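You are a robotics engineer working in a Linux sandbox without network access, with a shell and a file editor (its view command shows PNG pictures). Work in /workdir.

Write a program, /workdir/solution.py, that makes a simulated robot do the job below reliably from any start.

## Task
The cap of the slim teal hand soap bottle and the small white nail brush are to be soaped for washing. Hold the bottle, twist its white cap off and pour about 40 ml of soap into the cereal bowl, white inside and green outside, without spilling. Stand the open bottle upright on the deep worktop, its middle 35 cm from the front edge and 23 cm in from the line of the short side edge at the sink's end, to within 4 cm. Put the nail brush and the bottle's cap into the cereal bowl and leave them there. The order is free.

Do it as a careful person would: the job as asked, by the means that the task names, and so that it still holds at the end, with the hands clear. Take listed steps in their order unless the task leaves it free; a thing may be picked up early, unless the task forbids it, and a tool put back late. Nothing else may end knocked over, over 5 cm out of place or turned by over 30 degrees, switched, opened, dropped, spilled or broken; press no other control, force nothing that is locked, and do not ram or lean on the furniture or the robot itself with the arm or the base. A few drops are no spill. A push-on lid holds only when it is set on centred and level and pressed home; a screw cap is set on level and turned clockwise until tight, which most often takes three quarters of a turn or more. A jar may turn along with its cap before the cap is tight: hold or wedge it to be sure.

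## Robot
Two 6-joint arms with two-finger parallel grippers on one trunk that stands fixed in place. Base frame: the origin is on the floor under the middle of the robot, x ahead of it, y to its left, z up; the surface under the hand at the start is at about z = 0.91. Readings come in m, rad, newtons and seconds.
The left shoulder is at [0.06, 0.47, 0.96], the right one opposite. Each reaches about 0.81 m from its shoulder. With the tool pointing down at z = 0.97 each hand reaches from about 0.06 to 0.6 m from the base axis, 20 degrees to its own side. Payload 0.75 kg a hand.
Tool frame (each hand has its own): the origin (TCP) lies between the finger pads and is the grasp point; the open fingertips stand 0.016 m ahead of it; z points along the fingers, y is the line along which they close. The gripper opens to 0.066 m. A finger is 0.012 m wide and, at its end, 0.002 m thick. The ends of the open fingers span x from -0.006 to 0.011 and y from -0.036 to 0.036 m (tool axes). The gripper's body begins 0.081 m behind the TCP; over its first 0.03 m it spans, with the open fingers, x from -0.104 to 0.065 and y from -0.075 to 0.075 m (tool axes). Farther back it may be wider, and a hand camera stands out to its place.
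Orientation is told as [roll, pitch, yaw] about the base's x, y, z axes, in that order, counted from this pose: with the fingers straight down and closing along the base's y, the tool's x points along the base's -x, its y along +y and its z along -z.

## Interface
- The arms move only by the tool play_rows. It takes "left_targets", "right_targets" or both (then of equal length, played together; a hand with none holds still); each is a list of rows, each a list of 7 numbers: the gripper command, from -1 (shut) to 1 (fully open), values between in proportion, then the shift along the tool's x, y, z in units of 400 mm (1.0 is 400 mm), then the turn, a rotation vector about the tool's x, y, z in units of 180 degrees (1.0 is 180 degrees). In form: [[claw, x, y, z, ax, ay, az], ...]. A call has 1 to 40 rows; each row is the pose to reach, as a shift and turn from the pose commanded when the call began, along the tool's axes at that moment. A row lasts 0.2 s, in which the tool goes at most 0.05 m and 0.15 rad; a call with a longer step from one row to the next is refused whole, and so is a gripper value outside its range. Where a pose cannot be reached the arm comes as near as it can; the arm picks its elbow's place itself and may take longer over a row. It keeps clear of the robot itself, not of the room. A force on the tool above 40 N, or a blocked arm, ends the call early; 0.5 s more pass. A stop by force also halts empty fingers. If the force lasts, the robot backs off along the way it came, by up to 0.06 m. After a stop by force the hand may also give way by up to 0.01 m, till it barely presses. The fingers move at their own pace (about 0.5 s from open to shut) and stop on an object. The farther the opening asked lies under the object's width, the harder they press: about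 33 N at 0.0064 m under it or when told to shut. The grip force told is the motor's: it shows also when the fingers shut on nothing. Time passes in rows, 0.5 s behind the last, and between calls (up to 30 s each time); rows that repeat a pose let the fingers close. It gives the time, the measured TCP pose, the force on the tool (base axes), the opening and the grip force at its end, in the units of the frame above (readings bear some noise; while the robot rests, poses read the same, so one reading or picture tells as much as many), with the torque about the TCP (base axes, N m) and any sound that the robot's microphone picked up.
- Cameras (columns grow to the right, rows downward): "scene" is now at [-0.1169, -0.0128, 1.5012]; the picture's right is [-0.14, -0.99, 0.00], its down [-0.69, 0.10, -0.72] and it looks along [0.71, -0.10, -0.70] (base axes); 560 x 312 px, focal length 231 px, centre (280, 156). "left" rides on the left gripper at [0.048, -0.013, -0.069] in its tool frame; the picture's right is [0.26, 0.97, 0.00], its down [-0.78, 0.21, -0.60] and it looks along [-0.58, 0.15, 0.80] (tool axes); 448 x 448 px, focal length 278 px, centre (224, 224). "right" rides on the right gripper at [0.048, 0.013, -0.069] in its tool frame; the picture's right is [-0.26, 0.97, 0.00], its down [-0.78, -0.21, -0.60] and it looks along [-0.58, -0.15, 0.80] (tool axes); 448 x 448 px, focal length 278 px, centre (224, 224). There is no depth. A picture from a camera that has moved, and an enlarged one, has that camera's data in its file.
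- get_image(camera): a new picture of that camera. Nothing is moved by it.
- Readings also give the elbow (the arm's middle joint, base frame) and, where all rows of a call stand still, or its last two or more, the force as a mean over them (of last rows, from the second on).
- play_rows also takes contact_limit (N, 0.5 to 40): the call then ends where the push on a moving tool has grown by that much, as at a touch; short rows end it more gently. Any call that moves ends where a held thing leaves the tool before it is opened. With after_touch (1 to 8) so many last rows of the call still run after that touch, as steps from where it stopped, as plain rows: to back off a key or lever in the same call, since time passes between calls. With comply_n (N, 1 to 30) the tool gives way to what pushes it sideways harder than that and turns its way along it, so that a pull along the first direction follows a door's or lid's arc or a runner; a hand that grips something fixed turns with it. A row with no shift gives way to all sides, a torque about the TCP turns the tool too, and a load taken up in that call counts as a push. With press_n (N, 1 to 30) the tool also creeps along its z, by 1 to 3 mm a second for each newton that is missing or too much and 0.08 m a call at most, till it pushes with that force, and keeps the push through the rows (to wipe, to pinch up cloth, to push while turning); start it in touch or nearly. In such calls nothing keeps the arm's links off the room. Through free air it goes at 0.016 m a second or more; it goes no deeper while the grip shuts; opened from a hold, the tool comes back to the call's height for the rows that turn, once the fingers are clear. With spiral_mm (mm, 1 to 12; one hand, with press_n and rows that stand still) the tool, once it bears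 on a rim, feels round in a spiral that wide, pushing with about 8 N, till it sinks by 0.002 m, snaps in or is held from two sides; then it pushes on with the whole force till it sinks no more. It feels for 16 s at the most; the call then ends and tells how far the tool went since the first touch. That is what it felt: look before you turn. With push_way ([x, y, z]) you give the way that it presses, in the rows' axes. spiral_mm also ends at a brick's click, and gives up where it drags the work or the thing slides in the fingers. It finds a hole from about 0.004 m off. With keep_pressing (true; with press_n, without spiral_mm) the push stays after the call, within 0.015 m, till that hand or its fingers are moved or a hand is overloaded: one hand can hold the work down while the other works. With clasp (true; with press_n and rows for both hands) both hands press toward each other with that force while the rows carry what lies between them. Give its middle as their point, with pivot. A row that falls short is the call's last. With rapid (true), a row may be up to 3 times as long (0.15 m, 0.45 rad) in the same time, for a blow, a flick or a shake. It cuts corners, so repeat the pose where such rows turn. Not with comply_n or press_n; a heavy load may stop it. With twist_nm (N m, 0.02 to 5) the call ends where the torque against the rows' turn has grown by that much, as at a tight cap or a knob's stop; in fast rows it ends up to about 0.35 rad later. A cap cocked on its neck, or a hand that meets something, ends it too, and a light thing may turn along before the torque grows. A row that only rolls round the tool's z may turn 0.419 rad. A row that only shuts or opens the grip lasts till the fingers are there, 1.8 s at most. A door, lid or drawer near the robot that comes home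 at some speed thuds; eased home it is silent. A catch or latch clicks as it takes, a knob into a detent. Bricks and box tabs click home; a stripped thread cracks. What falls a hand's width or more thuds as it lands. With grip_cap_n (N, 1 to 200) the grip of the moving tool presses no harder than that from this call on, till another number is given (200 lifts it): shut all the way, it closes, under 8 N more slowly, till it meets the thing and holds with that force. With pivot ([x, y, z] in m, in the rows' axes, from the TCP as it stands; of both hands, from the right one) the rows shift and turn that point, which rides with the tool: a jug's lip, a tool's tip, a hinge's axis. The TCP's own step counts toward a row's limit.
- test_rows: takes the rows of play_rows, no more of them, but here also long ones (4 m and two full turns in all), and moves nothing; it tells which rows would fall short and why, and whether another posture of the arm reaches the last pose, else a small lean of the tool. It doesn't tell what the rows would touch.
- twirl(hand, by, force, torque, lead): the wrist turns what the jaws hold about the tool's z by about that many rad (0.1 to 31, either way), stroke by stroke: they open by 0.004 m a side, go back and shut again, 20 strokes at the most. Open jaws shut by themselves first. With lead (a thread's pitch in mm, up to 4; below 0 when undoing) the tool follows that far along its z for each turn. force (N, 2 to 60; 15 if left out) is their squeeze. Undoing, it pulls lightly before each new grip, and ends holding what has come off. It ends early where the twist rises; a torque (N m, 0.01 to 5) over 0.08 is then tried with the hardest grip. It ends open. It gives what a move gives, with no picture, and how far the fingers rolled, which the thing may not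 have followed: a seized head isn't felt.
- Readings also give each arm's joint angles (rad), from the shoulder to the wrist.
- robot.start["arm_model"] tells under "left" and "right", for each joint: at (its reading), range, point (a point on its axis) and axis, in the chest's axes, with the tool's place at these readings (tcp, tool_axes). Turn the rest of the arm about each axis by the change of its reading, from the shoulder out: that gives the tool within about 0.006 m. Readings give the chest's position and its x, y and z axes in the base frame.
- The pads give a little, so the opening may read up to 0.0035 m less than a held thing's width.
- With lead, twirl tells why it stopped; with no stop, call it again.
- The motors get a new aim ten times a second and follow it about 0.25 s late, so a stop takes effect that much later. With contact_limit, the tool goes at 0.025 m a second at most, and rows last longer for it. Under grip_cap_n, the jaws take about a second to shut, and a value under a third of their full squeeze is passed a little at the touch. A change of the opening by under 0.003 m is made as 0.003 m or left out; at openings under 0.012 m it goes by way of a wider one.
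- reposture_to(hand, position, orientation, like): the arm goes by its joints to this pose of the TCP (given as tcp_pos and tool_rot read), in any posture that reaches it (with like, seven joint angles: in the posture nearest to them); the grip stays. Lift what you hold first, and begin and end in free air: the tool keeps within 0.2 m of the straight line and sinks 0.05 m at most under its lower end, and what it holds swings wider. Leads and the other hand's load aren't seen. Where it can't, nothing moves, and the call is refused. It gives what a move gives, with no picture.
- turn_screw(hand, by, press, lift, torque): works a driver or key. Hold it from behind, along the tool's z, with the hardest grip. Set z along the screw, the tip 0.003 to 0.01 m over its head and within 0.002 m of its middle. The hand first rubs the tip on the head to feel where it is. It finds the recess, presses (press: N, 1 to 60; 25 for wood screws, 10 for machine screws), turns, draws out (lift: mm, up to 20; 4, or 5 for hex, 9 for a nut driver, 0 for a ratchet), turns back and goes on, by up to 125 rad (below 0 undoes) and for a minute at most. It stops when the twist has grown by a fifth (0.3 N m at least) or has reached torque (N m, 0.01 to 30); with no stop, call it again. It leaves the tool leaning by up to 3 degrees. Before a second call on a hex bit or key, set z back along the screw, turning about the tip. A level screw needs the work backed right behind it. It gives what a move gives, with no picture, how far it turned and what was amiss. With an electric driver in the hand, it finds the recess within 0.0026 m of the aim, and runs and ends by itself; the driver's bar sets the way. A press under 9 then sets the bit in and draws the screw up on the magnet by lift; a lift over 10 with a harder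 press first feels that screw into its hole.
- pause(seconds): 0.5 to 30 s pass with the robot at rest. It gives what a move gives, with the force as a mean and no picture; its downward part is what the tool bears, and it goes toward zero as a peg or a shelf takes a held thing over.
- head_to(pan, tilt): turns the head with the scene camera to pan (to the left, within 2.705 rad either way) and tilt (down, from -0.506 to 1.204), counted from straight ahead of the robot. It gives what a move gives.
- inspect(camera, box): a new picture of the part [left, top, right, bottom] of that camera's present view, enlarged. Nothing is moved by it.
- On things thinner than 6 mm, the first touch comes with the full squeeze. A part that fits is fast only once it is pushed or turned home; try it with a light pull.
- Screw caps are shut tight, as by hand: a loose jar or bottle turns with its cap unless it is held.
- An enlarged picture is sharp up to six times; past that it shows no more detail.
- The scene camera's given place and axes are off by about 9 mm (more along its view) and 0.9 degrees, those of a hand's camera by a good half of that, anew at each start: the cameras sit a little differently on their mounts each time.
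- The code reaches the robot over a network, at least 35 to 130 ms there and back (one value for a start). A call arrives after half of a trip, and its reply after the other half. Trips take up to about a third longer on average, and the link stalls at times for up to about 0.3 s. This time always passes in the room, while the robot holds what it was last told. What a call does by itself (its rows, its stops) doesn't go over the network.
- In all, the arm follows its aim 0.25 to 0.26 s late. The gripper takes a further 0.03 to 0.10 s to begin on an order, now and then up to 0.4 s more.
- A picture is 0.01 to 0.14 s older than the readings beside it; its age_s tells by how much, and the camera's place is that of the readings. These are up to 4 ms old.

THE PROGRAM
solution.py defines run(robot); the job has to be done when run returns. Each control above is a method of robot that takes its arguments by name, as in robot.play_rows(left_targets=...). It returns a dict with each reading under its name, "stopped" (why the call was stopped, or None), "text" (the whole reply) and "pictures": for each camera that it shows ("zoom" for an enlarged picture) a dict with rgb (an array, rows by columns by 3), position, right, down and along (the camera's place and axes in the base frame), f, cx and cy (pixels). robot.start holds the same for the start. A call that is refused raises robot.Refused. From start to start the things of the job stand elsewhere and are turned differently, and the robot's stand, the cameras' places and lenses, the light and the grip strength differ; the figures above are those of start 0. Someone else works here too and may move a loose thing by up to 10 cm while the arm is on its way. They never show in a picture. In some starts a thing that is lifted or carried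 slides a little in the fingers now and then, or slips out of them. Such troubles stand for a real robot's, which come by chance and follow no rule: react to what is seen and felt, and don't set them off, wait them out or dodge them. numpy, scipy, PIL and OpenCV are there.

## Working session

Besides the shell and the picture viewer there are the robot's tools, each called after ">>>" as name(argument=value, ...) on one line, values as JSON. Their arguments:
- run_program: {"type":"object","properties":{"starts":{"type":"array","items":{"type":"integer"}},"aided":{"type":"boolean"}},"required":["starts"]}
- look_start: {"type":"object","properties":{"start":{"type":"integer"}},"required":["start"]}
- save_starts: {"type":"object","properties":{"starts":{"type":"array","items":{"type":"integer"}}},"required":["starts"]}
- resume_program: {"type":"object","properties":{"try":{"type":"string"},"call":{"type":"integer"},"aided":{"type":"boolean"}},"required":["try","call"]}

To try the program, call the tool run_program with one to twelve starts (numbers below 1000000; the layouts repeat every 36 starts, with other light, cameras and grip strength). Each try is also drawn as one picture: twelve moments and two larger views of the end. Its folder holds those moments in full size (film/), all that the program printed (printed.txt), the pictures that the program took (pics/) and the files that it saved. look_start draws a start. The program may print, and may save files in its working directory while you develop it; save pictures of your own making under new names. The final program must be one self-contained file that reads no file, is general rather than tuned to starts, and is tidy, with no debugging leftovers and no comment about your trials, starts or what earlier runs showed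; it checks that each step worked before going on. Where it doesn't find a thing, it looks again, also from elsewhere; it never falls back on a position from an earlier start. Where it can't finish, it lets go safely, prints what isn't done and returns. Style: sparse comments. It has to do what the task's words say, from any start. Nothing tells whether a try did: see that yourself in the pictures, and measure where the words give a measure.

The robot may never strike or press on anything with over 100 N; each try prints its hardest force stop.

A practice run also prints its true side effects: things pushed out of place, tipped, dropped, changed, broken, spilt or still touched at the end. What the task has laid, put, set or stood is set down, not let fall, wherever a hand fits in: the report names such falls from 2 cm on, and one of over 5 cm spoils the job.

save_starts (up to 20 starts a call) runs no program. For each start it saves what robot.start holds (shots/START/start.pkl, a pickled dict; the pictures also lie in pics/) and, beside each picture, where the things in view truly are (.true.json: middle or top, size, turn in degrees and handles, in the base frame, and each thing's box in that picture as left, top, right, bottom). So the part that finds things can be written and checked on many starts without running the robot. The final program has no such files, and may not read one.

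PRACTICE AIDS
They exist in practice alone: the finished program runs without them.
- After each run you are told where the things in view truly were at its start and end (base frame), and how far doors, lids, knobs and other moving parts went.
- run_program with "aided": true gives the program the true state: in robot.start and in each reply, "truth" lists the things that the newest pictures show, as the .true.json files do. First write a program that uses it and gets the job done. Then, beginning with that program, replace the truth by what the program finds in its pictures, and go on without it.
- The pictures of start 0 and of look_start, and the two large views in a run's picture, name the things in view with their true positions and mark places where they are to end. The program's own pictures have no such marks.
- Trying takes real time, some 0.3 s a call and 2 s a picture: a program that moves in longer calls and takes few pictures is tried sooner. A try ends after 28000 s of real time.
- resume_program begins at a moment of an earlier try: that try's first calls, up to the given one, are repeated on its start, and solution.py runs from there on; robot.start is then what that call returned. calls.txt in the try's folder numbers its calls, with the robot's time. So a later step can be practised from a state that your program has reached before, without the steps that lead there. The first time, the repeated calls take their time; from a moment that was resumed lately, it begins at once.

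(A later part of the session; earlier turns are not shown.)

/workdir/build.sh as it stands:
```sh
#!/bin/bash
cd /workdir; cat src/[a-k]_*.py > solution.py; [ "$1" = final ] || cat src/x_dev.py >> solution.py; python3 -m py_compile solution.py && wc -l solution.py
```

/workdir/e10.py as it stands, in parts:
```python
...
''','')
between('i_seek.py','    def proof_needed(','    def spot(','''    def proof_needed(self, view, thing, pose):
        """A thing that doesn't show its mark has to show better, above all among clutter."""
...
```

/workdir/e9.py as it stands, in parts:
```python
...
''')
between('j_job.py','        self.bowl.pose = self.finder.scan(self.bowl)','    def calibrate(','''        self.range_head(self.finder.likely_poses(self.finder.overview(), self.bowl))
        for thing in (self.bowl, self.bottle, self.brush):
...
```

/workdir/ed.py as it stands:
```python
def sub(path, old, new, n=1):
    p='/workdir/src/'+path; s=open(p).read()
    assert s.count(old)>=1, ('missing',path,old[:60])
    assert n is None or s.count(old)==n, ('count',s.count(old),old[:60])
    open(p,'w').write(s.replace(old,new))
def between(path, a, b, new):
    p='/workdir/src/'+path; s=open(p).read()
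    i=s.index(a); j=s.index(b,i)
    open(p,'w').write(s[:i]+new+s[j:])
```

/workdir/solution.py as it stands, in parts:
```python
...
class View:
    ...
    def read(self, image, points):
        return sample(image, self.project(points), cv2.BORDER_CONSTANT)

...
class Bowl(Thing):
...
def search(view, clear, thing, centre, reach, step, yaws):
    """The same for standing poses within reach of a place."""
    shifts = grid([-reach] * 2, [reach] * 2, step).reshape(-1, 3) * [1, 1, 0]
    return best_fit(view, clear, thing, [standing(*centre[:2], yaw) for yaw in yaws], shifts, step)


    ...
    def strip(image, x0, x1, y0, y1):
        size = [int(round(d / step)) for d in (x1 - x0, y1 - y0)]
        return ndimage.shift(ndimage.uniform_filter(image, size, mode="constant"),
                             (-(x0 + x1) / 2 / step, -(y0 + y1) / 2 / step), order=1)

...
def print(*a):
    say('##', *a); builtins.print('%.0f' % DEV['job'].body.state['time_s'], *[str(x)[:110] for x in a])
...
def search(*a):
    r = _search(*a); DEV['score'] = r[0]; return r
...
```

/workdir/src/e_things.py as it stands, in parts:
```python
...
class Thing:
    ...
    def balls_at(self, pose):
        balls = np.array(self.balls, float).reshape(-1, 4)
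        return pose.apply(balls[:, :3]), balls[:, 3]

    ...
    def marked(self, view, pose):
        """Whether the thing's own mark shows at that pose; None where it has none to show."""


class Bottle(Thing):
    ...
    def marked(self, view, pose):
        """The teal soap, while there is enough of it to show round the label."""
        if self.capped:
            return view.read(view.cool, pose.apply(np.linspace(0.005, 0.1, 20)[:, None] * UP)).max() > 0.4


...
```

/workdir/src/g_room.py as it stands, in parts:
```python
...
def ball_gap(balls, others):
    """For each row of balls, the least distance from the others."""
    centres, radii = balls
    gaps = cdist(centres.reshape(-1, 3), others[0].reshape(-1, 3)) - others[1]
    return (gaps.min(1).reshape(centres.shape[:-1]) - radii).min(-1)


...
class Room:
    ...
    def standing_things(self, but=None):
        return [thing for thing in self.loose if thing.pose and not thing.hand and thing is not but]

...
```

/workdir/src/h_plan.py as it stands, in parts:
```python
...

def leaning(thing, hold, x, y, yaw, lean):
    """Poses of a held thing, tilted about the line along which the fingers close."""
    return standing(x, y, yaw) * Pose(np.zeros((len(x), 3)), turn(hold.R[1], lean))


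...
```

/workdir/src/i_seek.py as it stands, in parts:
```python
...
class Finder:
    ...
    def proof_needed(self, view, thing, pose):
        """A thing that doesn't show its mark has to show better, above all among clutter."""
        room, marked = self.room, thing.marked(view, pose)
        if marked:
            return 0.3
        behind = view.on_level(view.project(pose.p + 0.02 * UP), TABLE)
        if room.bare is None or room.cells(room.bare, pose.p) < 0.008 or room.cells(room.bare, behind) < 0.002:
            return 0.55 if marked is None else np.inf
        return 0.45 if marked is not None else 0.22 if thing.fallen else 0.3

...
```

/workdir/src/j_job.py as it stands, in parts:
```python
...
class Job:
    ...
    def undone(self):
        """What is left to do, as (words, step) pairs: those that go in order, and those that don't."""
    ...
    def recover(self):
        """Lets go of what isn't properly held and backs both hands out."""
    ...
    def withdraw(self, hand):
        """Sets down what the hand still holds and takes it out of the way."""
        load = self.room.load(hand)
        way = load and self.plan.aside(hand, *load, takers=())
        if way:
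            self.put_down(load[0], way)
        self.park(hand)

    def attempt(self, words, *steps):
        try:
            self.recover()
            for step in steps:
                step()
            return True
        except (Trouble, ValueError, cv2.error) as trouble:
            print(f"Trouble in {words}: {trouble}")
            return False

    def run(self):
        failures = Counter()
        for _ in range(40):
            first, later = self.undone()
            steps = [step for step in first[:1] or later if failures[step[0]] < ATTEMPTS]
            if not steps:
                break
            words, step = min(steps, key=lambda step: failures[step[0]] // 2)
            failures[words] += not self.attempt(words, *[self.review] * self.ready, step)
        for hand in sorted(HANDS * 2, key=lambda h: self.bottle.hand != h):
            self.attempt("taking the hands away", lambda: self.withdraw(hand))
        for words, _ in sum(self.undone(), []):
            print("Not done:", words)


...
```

```bash
cd /workdir; grep -n -A42 "INJECT" runs/035_start75/dev.txt | cut -c1-170; echo ======; grep -n -A40 "INJECT" runs/035_start80/dev.txt | cut -c1-170
```

```text
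54:[162 220.2] ## INJECT cap height 0.11
55-[163 221.3] !! [array([0.83, 0.65, 0.72, 0.3 , 1.38, 2.32]), array([-0.  , -0.15,  1.6 ,  0.01,  0.45, -0.01])] play_rows None None ["left joints allow a turn about th
56-[163 221.3]    width left cap 0.0255 -> 0.0403
57-[163 221.3]    grip left 0.04 0.0403 lag [-1. -0.  7.]
58-[164 222.5]    width left cap 0.0403 -> 0.0
59-[164 222.5]    grip left 0.0 0.0 lag [-1. -0.  7.]
60-[164 222.5] ## Trouble in putting the cap in the bowl: the held thing left the tool
61-[165 223.9]    grip left 0.054 0.0539 lag [-0. -0. -1.]
62-[167 224.6]    held bottle off (tool axes) [ 4. -0.  6.] tilt true/own 0 0 w 0.0278
63-[167 224.6]    left cap [0.407, -0.03, 0.925] yaw 118.0 tilt 0 meant [ 0.419 -0.018  0.917]
64-[167 224.6]    MOVED cap [0.407, -0.03, 0.925] -> [0.951, -0.587, 1.115] yaw 118.0 -66.0 tilt 0
65-[167 224.6]    in soap cap hand True
66-[168 224.6]    MOVED cap [0.951, -0.587, 1.115] -> [0.407, -0.03, 0.925] yaw -66.0 118.0 tilt 0
67-[168 224.6]    MOVED cap [0.407, -0.03, 0.925] -> [0.951, -0.587, 1.115] yaw 118.0 -66.0 tilt 0
68-[169 224.6]    MOVED cap [0.951, -0.587, 1.115] -> [0.407, -0.03, 0.925] yaw -66.0 118.0 tilt 0
69-[169 224.6]    MOVED cap [0.407, -0.03, 0.925] -> [0.951, -0.587, 1.115] yaw 118.0 -66.0 tilt 0
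70-[169 224.6] > sink cap
71-[170 224.6]    MOVED cap [0.951, -0.587, 1.115] -> [0.407, -0.03, 0.925] yaw -66.0 118.0 tilt 0
72-[170 224.6]    MOVED cap [0.407, -0.03, 0.925] -> [0.951, -0.587, 1.115] yaw 118.0 -66.0 tilt 0
73-[171 224.6]    MOVED cap [0.951, -0.587, 1.115] -> [0.407, -0.03, 0.925] yaw -66.0 118.0 tilt 0
74-[171 224.6]    MOVED cap [0.407, -0.03, 0.925] -> [0.951, -0.587, 1.115] yaw 118.0 -66.0 tilt 0
75-[171 224.6]    spot cap head no score 0.50 share 0.47 shift [6. 5.] err [-284.  719.] yaw 0
76-[172 224.6]    MOVED cap [0.951, -0.587, 1.115] -> [0.407, -0.03, 0.925] yaw -66.0 118.0 tilt 0
77-[172 224.6]    MOVED cap [0.407, -0.03, 0.925] -> [0.951, -0.587, 1.115] yaw 118.0 -66.0 tilt 0
78-[172 224.6]    spot cap head no score 0.39 share 0.39 shift [ 7. -2.] err [-415.  954.] yaw 0
79-[173 224.6]    MOVED cap [0.951, -0.587, 1.115] -> [0.407, -0.03, 0.925] yaw -66.0 118.0 tilt 0
80-[173 224.6]    MOVED cap [0.407, -0.03, 0.925] -> [0.951, -0.587, 1.115] yaw 118.0 -66.0 tilt 0
81-[173 224.6]    spot cap head OK score 0.37 share 0.68 shift [-1.  6.] err [-424.  680.] yaw 0
82-[173 224.6] > pick cap left 
83-[174 227.8]    grip left 0.054 0.0539 lag [ 0. -0.  1.]
84-[176 231.7]    MOVED cap [0.951, -0.587, 1.115] -> [0.407, -0.03, 0.925] yaw -66.0 118.0 tilt 0
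85-[179 234.2]    respot cap head OK score 0.41 share 0.68 shift [-0. -0.] err [120. 123.] yaw 0
86-[181 234.2]    respot cap hand OK score 0.61 share 0.55 shift [ -4. -11.] err [116. 112.] yaw 0
87-[185 236.8]    respot cap head OK score 0.38 share 0.71 shift [ 8. 11.] err [124. 123.] yaw 0
88-[187 236.8]    respot cap hand OK score 0.49 share 0.31 shift [-0.  3.] err [116. 115.] yaw 0
89-[192 242.4]    grip left 0.0 0.0267 lag [-2. -2. -4.]
90-[198 252.0]    MOVED nail brush [0.546, 0.087, 0.929] -> [0.406, -0.014, 1.009] yaw 170.0 -75.0 tilt 43
91-[198 252.0]    held cap off (tool axes) [-58.   1.  73.] tilt true/own 0 43 w 0.0267
92-[198 252.0]    held cap off (tool axes) [ 522. -541.  182.] tilt true/own 0 43 w 0.0267
93-[198 252.0]    rim hand True share 0.99 err [-4.  2.] yaw 0
94-[202 258.0]    grip left 0.036 0.0362 lag [-0. -2.  8.]
95-[204 260.0]    MOVED nail brush [0.406, -0.014, 1.009] -> [0.408, -0.01, 0.951] yaw -75.0 -90.0 tilt 20
96-[204 260.0]    left cap [0.407, -0.029, 0.925] yaw 117.0 tilt 0 meant [ 0.404 -0.037  0.917]
======
65:[181 251.2] ## INJECT cap height 0.11
66-[182 252.3] !! [array([ 0.  , -0.5 ,  1.75, -0.01,  1.6 ,  0.  ]), array([ 0.98,  0.59,  0.75, -0.  ,  1.77, -1.97])] play_rows None None ["right joints allow a turn a
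67-[182 252.3]    width right cap 0.0248 -> 0.0399
68-[182 252.3]    grip right 0.04 0.0399 lag [1. 0. 4.]
69-[183 253.6]    width right cap 0.0399 -> 0.0
70-[183 253.6]    grip right 0.0 0.0 lag [1. 0. 4.]
71-[183 253.6] ## Trouble in putting the cap in the bowl: the held thing left the tool
72-[184 254.9]    grip right 0.054 0.0541 lag [ 0.  0. -0.]
73-[186 255.8]    left cap [0.341, -0.03, 0.925] yaw 44.0 tilt 0 meant [ 0.343 -0.034  0.917]
74-[186 255.8]    in soap cap hand True
75-[189 255.8] > sink cap
76-[191 255.8]    spot cap head no score 0.42 share 0.52 shift [ 3. -2.] err [203. 512.] yaw 0
77-[192 255.8]    spot cap head no score 0.42 share 0.35 shift [ 6. -1.] err [323. 521.] yaw 0
78-[193 255.8]    spot cap head no score 0.27 share 0.69 shift [ 20. -42.] err [ 33. 198.] yaw 0
79-[194 255.8]    spot cap head no score 0.38 share 0.52 shift [-6. -2.] err [367. 262.] yaw 0
80-[195 255.8]    spot cap head no score 0.32 share 0.46 shift [-2.  2.] err [282. 360.] yaw 0
81-[198 263.3]    spot cap head no score 0.42 share 0.37 shift [ 6. -1.] err [323. 521.] yaw 0
82-[199 263.3]    spot cap head no score 0.42 share 0.52 shift [ 3. -2.] err [203. 512.] yaw 0
83-[200 263.3]    spot cap head no score 0.28 share 0.56 shift [ 20. -42.] err [ 34. 199.] yaw 0
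84-[201 263.3]    spot cap head no score 0.38 share 0.50 shift [-6. -2.] err [367. 262.] yaw 0
85-[202 263.3]    spot cap head no score 0.32 share 0.45 shift [-2.  2.] err [282. 360.] yaw 0
86-[204 267.0]    spot cap hand no score 0.18 share 0.00 shift [-69. -43.] err [65.  6.] yaw 0
87-[204 267.0]    spot cap hand no score 0.67 share 0.79 shift [0. 3.] err [208. 259.] yaw 0
88-[204 267.0]    spot cap hand no score 0.25 share 0.00 shift [ 4. -4.] err [212. 143.] yaw 0
89-[207 273.7]    spot cap hand no score 0.34 share 0.35 shift [-59. -45.] err [75.  4.] yaw 0
90-[207 273.7]    spot cap hand no score 0.55 share 0.73 shift [5. 4.] err [314. 431.] yaw 0
91-[207 273.7]    spot cap hand no score 0.33 share 0.33 shift [0. 6.] err [75.  4.] yaw 0
92-[207 273.7]    spot cap hand no score 0.30 share 0.72 shift [-0.  7.] err [389. 396.] yaw 0
93-[207 273.7]    spot cap hand no score 0.30 share 0.26 shift [ -9. -12.] err [89. 48.] yaw 0
94-[207 273.7]    spot cap hand no score 0.24 share 0.00 shift [ 0. -0.] err [216. -34.] yaw 0
95-[210 279.1]    spot cap hand no score 0.25 share 0.00 shift [-44. -68.] err [ 90. 280.] yaw 0
96-[210 279.1]    spot cap hand OK score 0.91 share 0.83 shift [2. 0.] err [367. 491.] yaw 0
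97-[210 279.1] ## Trouble in putting the cap in the bowl: no hand has a way to take the cap
98-[213 279.1]    spot cap head no score 0.41 share 0.44 shift [-0. 20.] err [367. 511.] yaw 0
99-[214 279.1] > sink nail brush
100-[215 279.1] > pick nail brush left 
101-[216 284.6]    grip left 0.054 0.0541 lag [ 2.  1. -1.]
102-[220 290.4]    respot nail brush hand OK score 0.58 share 0.83 shift [ 0. -3.] err [ 2. -4.] yaw -1
103-[227 294.5]    respot nail brush hand OK score 0.53 share 0.67 shift [-0.  1.] err [ 2. -3.] yaw -2
104-[230 298.2]    grip left 0.0 0.0269 lag [-1. -2. -1.]
105-[234 304.1]    held nail brush off (tool axes) [-4.  2. -1.] tilt true/own 4 0 w 0.0269
```

View /workdir/runs/035_start75/film.png

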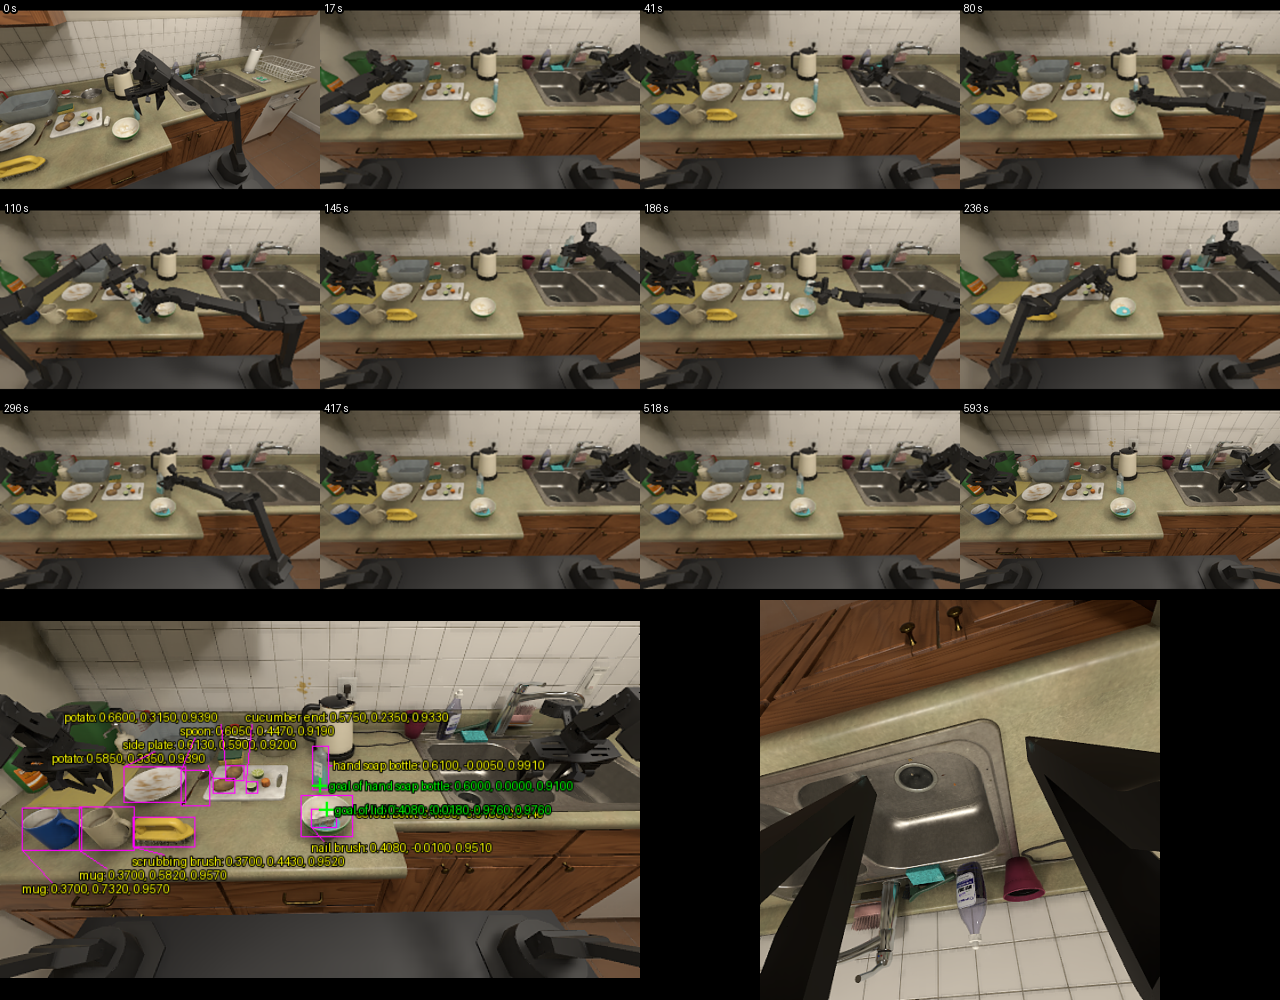

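```bash
cd /workdir; grep -n -E "brush" runs/035_start75/dev.txt | head -14 | cut -c1-200; cat t46.py | head -30
```

```text
2:[ 14   5.9]    errors corner [11. -8.] bowl err [ 7. -8.] yaw 0 bottle err [ 5. -7.] yaw -0 nail brush err [ 7. -7.] yaw 0 head [ 0.5  0.5 15.3]
8:[ 49  63.9]    errors corner [ 0. -1.] bowl err [-4. -1.] yaw 0 bottle err [-5. -0.] yaw -0 nail brush err [-4. -0.] yaw 0 head [-6.5  7.7  7.6]
26:[112 135.5]    spot nail brush head no score 0.39 share 0.51 shift [ 7. 58.] err [ 3. 57.] yaw 64
90:[198 252.0]    MOVED nail brush [0.546, 0.087, 0.929] -> [0.406, -0.014, 1.009] yaw 170.0 -75.0 tilt 43
95:[204 260.0]    MOVED nail brush [0.406, -0.014, 1.009] -> [0.408, -0.01, 0.951] yaw -75.0 -90.0 tilt 20
103:[206 260.0]    spot nail brush head no score 0.50 share 0.65 shift [-1. 48.] err [141. 141.] yaw -90
104:[206 260.0]    VACATED nail brush head
107:[207 260.0]    spot nail brush head no score 0.50 share 0.66 shift [-1. 48.] err [141. 141.] yaw -90
112:[209 260.0]    spot nail brush head no score 0.55 share 0.67 shift [ 20. -17.] err [141. 141.] yaw -90
115:[210 260.0]    spot nail brush head no score 0.55 share 0.65 shift [ 4. -4.] err [141. 141.] yaw -90
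118:[211 260.0]    spot nail brush head no score 0.59 share 0.58 shift [-4.  0.] err [250. 379.] yaw 87
121:[212 260.0]    spot nail brush head no score 0.43 share 0.58 shift [ 5. -7.] err [118. 316.] yaw 1
124:[213 260.0]    spot nail brush head no score 0.51 share 0.11 shift [ -3. -17.] err [258. 181.] yaw 78
127:[215 265.9]    spot nail brush head no score 0.31 share 0.49 shift [-2. 48.] err [140. 141.] yaw 89
from lg import *
ims=[]
for arg in sys.argv[1:]:
  run,ns=arg.split(':'); ns=[int(x) for x in ns.split(',')]; L=load(run)
  for n in ns:
    e=[e for e in L if e['n']==n and 'fit' in e and e['kind']!='held'][-1]
    v=view_of(e); t=thing_of(e); T=true_pose(e,t); im=e['rgb'].copy()
    draw(im,v,t.parts_at(Pose(*e['fit'])),(255,0,0))
    if T: draw(im,v,t.parts_at(T),(0,255,0))
    ims+=[label(im,'%s %d %s'%(run[4:],e['n'],e['kind'])),grey(t.evidence(v)*.8*v.clear+.2*v.clear)]
sheet(ims,4,'v/a.png',w=420)
```

```bash
cd /workdir; export OMP_NUM_THREADS=1; python3 t46.py 035_start75:173,179,181,187 2>&1 | tail -3
```

```text
(no output)
```

View /workdir/v/a.png

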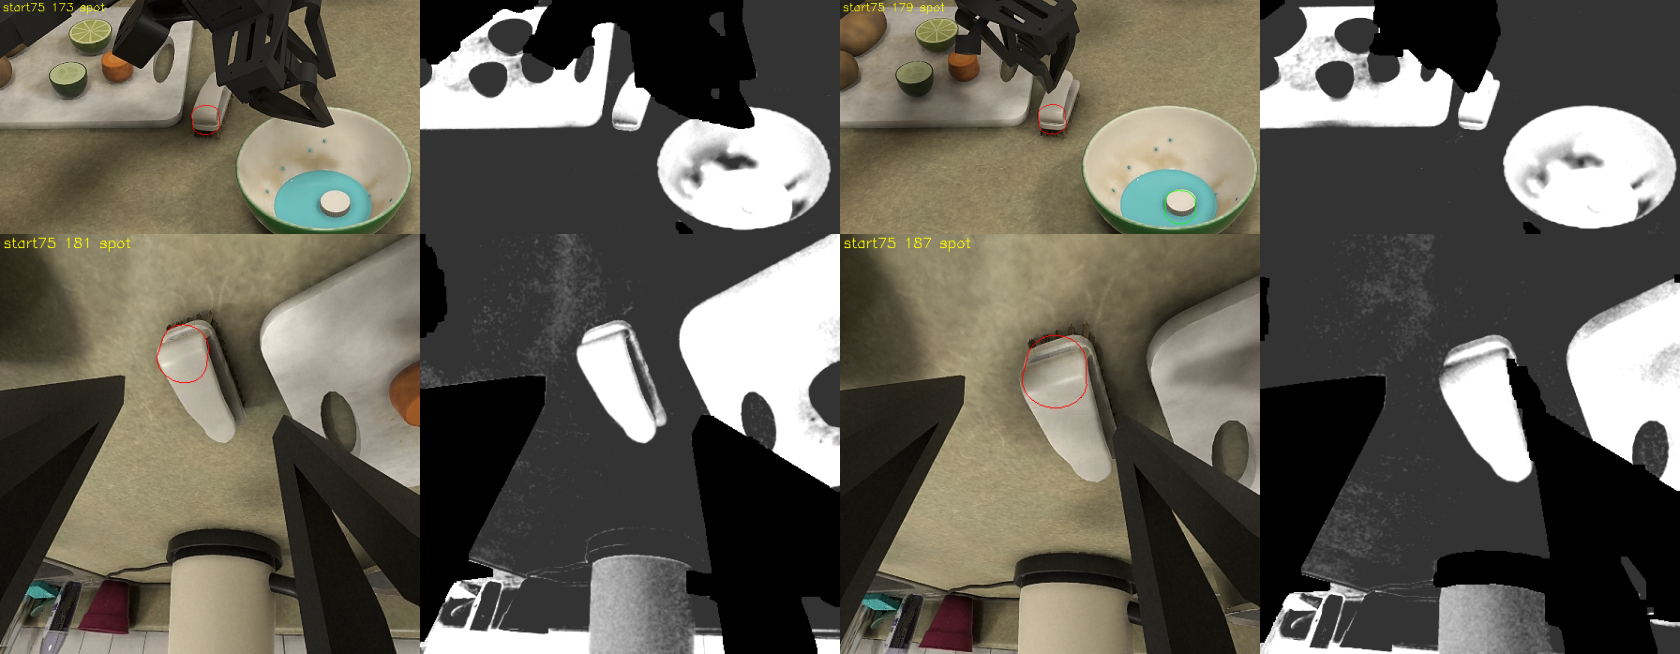

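```bash
cd /workdir; cat > /tmp/e.py <<'EOF'
from ed import *
sub('i_seek.py', '''        room, marked = self.room, thing.marked(view, pose)
        if marked:
''', '''        room, marked = self.room, thing.marked(view, pose)
        others = [other.balls_at(other.pose) for other in room.standing_things(thing) if not other.astray]
        if thing.balls and any(ball_gap(thing.balls_at(pose), balls) < -0.012 for balls in others):
            return np.inf
        if marked:
''')
sub('j_job.py', '''        try:
            self.recover()
            for step in steps:''', '''        try:
            for step in steps:''')
sub('j_job.py', '''        for _ in range(40):
            first, later = self.undone()''', '''        for _ in range(40):
            if not self.attempt("backing out", self.recover):
                continue
            first, later = self.undone()''')
sub('j_job.py', '''self.attempt("taking the hands away", lambda: self.withdraw(hand))''', '''self.attempt("taking the hands away", self.recover, lambda: self.withdraw(hand))''')
EOF
PYTHONPATH=. python3 /tmp/e.py; ./build.sh; for s in 77 88; do grep -n -A32 "INJECT" runs/035_start$s/dev.txt | cut -c1-150; echo =====; done; for s in 73 81 82 84 87 90 78 85; do grep -A8 "INJECT" runs/035_start$s/dev.txt | grep -E "left (cap|nail)|MOVED" | head -1 | cut -c1-140; done
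```

```text
2246 solution.py
27:[ 81  80.2] ## INJECT bottle height 0.07
28-[ 82  81.2]    width right bottle 0.0287 -> 0.0395
29-[ 82  81.2]    grip right 0.04 0.0395 lag [ 0.  3. -8.]
30-[ 83  82.4]    width right bottle 0.0395 -> 0.0255
31-[ 83  82.4]    grip right 0.0 0.0255 lag [ 0.  3. -8.]
32-[ 83  82.4] ## Trouble in unscrewing the cap: the held thing left the tool
33-[ 85  83.2]    held bottle off (tool axes) [60.  2. 17.] tilt true/own 3 9 w 0.0255
34-[ 86  83.2] > uncap
35-[ 90  91.0]    held bottle off (tool axes) [59.  3. 20.] tilt true/own 14 23 w 0.0255
36-[ 90  91.0]    seat [63. -0. 15.] deg -9 sure 0.68
37-[ 90  91.0] ## Trouble in unscrewing the cap: the bottle has slid in the fingers
38-[ 91  91.0]    held bottle off (tool axes) [-3.  3.  3.] tilt true/own 14 14 w 0.0255
39-[ 92  91.0]    spot nail brush head no score 0.20 share 0.11 shift [-23. -30.] err [-20. -34.] yaw 76
40-[ 92  91.0] > uncap
41-[ 92  91.0] > put_down bottle 0.90
42-[ 96  99.5]    held bottle off (tool axes) [-1.  1. -1.] tilt true/own 1 0 w 0.0255
43-[ 97 102.2]    down 16.0 lag [-3.1  1.   6.3]
44-[ 98 103.2]    down 8.0 lag [-3.   0.7  7.9]
45-[ 99 104.2]    down 0.0 lag [-2.9  1.3  6.2]
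46-[100 105.1]    down -8.0 lag [-3.   0.5  7.5]
47-[101 106.1]    down -16.0 lag [-1.3  0.6 15.3]
48-[102 107.3]    grip right 0.066 0.0655 lag [-2.  1. 11.]
49-[104 109.3]    left bottle [0.361, -0.072, 0.991] yaw 162.0 tilt 0 meant [ 0.364 -0.078  0.91 ]
50-[104 109.3]    MOVED cap [0.361, -0.078, 1.14] -> [0.361, -0.072, 1.068] yaw 163.0 162.0 tilt 0
51-[104 109.3]    spot bottle head no score 0.12 share 0.23 shift [-2.  2.] err [ 1. -4.] yaw -28
52-[106 114.5] > pick bottle right 
53-[110 120.4]    spot bottle hand OK score 0.68 share 0.96 shift [3. 2.] err [ 4. -3.] yaw -3
54-[111 121.6]    grip right 0.066 0.0655 lag [-4.  3.  3.]
55-[113 122.5]    respot bottle head no score -0.08 share 0.00 shift [-1. -1.] err [ 2. -4.] yaw -3
56-[113 122.5]    spot bottle head no score 0.10 share 0.06 shift [118. -23.] err [121. -26.] yaw 5
57-[126 133.3]    grip right 0.0 0.028 lag [1. 0. 1.]
58-[132 144.3]    held bottle off (tool axes) [-0.  3. -0.] tilt true/own 34 34 w 0.028
59-[132 144.3]    seat [ 3. -0. -3.] deg 0 sure 0.32
=====
124:[301 383.2] ## INJECT nail brush height 0.04
125-[302 384.4]    width left nail brush 0.0269 -> 0.0398
126-[302 384.4]    grip left 0.04 0.0398 lag [ 1. -1. -4.]
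127-[303 385.7]    width left nail brush 0.0398 -> 0.0
128-[303 385.7]    grip left 0.0 0.0 lag [ 1. -0. -3.]
129-[303 385.7] ## Trouble in putting the nail brush in the bowl: the held thing left the tool
130-[304 387.1]    grip left 0.054 0.054 lag [-1. -0.  0.]
131-[306 387.9]    MOVED nail brush [0.437, 0.124, 0.929] -> [0.426, 0.121, 0.929] yaw -162.0 -149.0 tilt 0
132-[308 387.9] > sink nail brush
133-[309 387.9] > pick nail brush right 
134-[311 397.4]    grip right 0.066 0.0661 lag [-3. -1.  1.]
135-[317 404.6]    respot nail brush head no score 0.25 share 0.25 shift [-0.  4.] err [-1. -3.] yaw -11
136-[317 404.6]    spot nail brush head no score 0.44 share 0.28 shift [-2. 11.] err [-2.  4.] yaw -28
137-[319 404.6]    respot nail brush hand OK score 0.69 share 0.55 shift [ 3. 13.] err [2. 6.] yaw -7
138-[325 409.9]    respot nail brush head no score 0.02 share 0.00 shift [-16.  16.] err [-14.  22.] yaw -7
139-[325 409.9]    spot nail brush head no score 0.25 share 0.02 shift [-27.  35.] err [-24.  41.] yaw -15
140-[326 409.9]    VACATED nail brush hand
141-[326 409.9]    respot nail brush hand no score 0.15 share 0.40 shift [-2. -3.] err [1. 3.] yaw 6
142-[326 409.9] ## Trouble in putting the nail brush in the bowl: the nail brush has been moved
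143-[330 412.4] > sink nail brush
144-[331 412.4] > pick nail brush right 
145-[332 416.4]    grip right 0.066 0.0661 lag [ 1. -2.  3.]
146-[339 426.4]    respot nail brush hand OK score 0.72 share 0.65 shift [-16.   3.] err [-11.  -1.] yaw -4
147-[345 431.2]    respot nail brush head no score 0.26 share 0.30 shift [13. -6.] err [ 2. -7.] yaw 10
148-[345 431.2]    spot nail brush head no score 0.38 share 0.34 shift [ 8. 16.] err [-2. 16.] yaw -54
149-[347 431.2]    respot nail brush hand OK score 0.90 share 0.59 shift [ 1. -1.] err [-10.  -2.] yaw 3
150-[350 435.8]    grip right 0.0 0.0269 lag [0. 1. 0.]
151-[355 452.1]    held nail brush off (tool axes) [-3.  9. -2.] tilt true/own 28 29 w 0.0269
152-[355 452.1]    rim hand True share 0.79 err [-10.  -4.] yaw 0
153-[360 458.4]    grip right 0.046 0.0459 lag [-0. -0.  2.]
154-[362 460.2]    left nail brush [0.408, -0.15, 0.939] yaw -44.0 tilt 68 meant [ 0.411 -0.14   0.917]
155-[362 460.2]    MOVED cap [0.432, -0.135, 0.925] -> [0.435, -0.132, 0.925] yaw 4.0 6.0 tilt 0
156-[362 460.2]    in soap nail brush hand True
=====
[275 327.6]    MOVED nail brush [0.358, 0.092, 0.929] -> [0.365, 0.063, 0.929] yaw -74.0 -82.0 tilt 0
[249 316.8]    width left nail brush 0.0269 -> 0.0398
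[210 306.4]    width left nail brush 0.0269 -> 0.0398
[273 337.7]    MOVED nail brush [0.417, 0.167, 0.929] -> [0.421, 0.012, 0.929] yaw -120.0 -112.0 tilt 0
[265 331.4]    MOVED nail brush [0.394, -0.028, 0.929] -> [0.426, -0.103, 0.929] yaw 54.0 58.0 tilt 0
[288 371.4]    width left nail brush 0.027 -> 0.04
[179 254.3]    width left cap 0.0251 -> 0.04
[177 242.0]    width left cap 0.0252 -> 0.0402
```

```bash
cd /workdir; ./build.sh final; cat > /tmp/u.py <<'EOF'
import ast, re, collections
src = open('solution.py').read(); t = ast.parse(src)
loads = collections.Counter()
for n in ast.walk(t):
    if isinstance(n, ast.Name) and isinstance(n.ctx, ast.Load): loads[n.id] += 1
    if isinstance(n, ast.Attribute) and isinstance(n.ctx, ast.Load): loads[n.attr] += 1
for n in ast.walk(t):
    if isinstance(n, (ast.FunctionDef, ast.ClassDef)) and not loads[n.name] and not n.name.startswith('__'): print('unused def', n.name)
    if isinstance(n, ast.Name) and isinstance(n.ctx, ast.Store) and not loads[n.id] and n.id != '_': print('unused name', n.id, n.lineno)
    if isinstance(n, ast.Attribute) and isinstance(n.ctx, ast.Store) and not loads[n.attr]: print('unused attr', n.attr, n.lineno)
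    if isinstance(n, ast.alias) and not loads[(n.asname or n.name)]: print('unused import', n.name)
    if isinstance(n, ast.FunctionDef):
        used = {m.id for m in ast.walk(n) if isinstance(m, ast.Name) and isinstance(m.ctx, ast.Load)}
        for a in n.args.args:
            if a.arg not in used and a.arg != 'self': print('unused arg', n.name, a.arg)
        for m in ast.walk(n):
            if isinstance(m, ast.Name) and isinstance(m.ctx, ast.Store) and m.id not in used and m.id != '_': print('unused local', n.name, m.id)
print('longest', max(map(len, src.split('\n'))))
for k, l in enumerate(src.split('\n'), 1):
    if re.search(r'print\(|open\(|truth|trial|\bstart \d|debug|TODO|pickle', l): print(k, l.strip())
EOF
python3 /tmp/u.py; grep -n "#" solution.py | grep -v "\-\-\-\-"; python3 -m pyflakes solution.py 2>&1 | head -3
```

```text
2103 solution.py
unused arg leaning thing
unused name FINGERTIP 137
unused arg marked view
unused arg marked pose
longest 120
2082 print(f"Trouble in {words}: {trouble}")
2099 print("Not done:", words)
605:# Half width, half thickness and height of the bottle's sections.
625:# Radius and height along the inside of the bowl, and the millilitres up to there.
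633:# The tool's pose on a thing before the jaws shut, and the thing's pose in the tool after it.
764:# The stretch of worktop, from its corner, that is searched and worked on.
python3.13: No module named pyflakesgrep: warning: stray \ before -
grep: warning: stray \ before -
grep: warning: stray \ before -
```

```bash
cd /workdir; sed -i '/^FINGERTIP = /d' src/a_kin.py; sed -i 's/leaning(thing, hold, /leaning(hold, /' src/h_plan.py; grep -n "leaning(" src/*.py | cut -c1-150; ./build.sh; export OMP_NUM_THREADS=1; timeout 500 python3 sim.py 0 3 11 26 2>&1 | tail -8 | cut -c1-200; ./build.sh final; python3 /tmp/u.py; cp solution.py old/final036.py
```

```text
src/h_plan.py:16:def leaning(hold, x, y, yaw, lean):
src/h_plan.py:63:        poses = lowered(thing, leaning(hold, *places[k, :2].T, yaw, lean), lambda centres, radii: TABLE)
src/h_plan.py:94:        poses = lowered(thing, leaning(hold, *places[k, :2].T, yaw, lean), lambda centres, radii: TABLE)
src/h_plan.py:120:        poses = leaning(hold, *spots[k.astype(int), :2].T, yaw, lean)
2245 solution.py
ok    3/0  cpu7 t241 looks22 off0 | R+bo0.3 rpour0.6 U e1.04/0.74 sg10 rpour0.6 linto0.5 f14/r25 -bo0.9 L+na0.8 linto0.7 f16/r12 R+bo1.0 rto_g0.9 -bo0.9
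2102 solution.py
unused arg marked view
unused arg marked pose
longest 120
2081 print(f"Trouble in {words}: {trouble}")
2098 print("Not done:", words)
```

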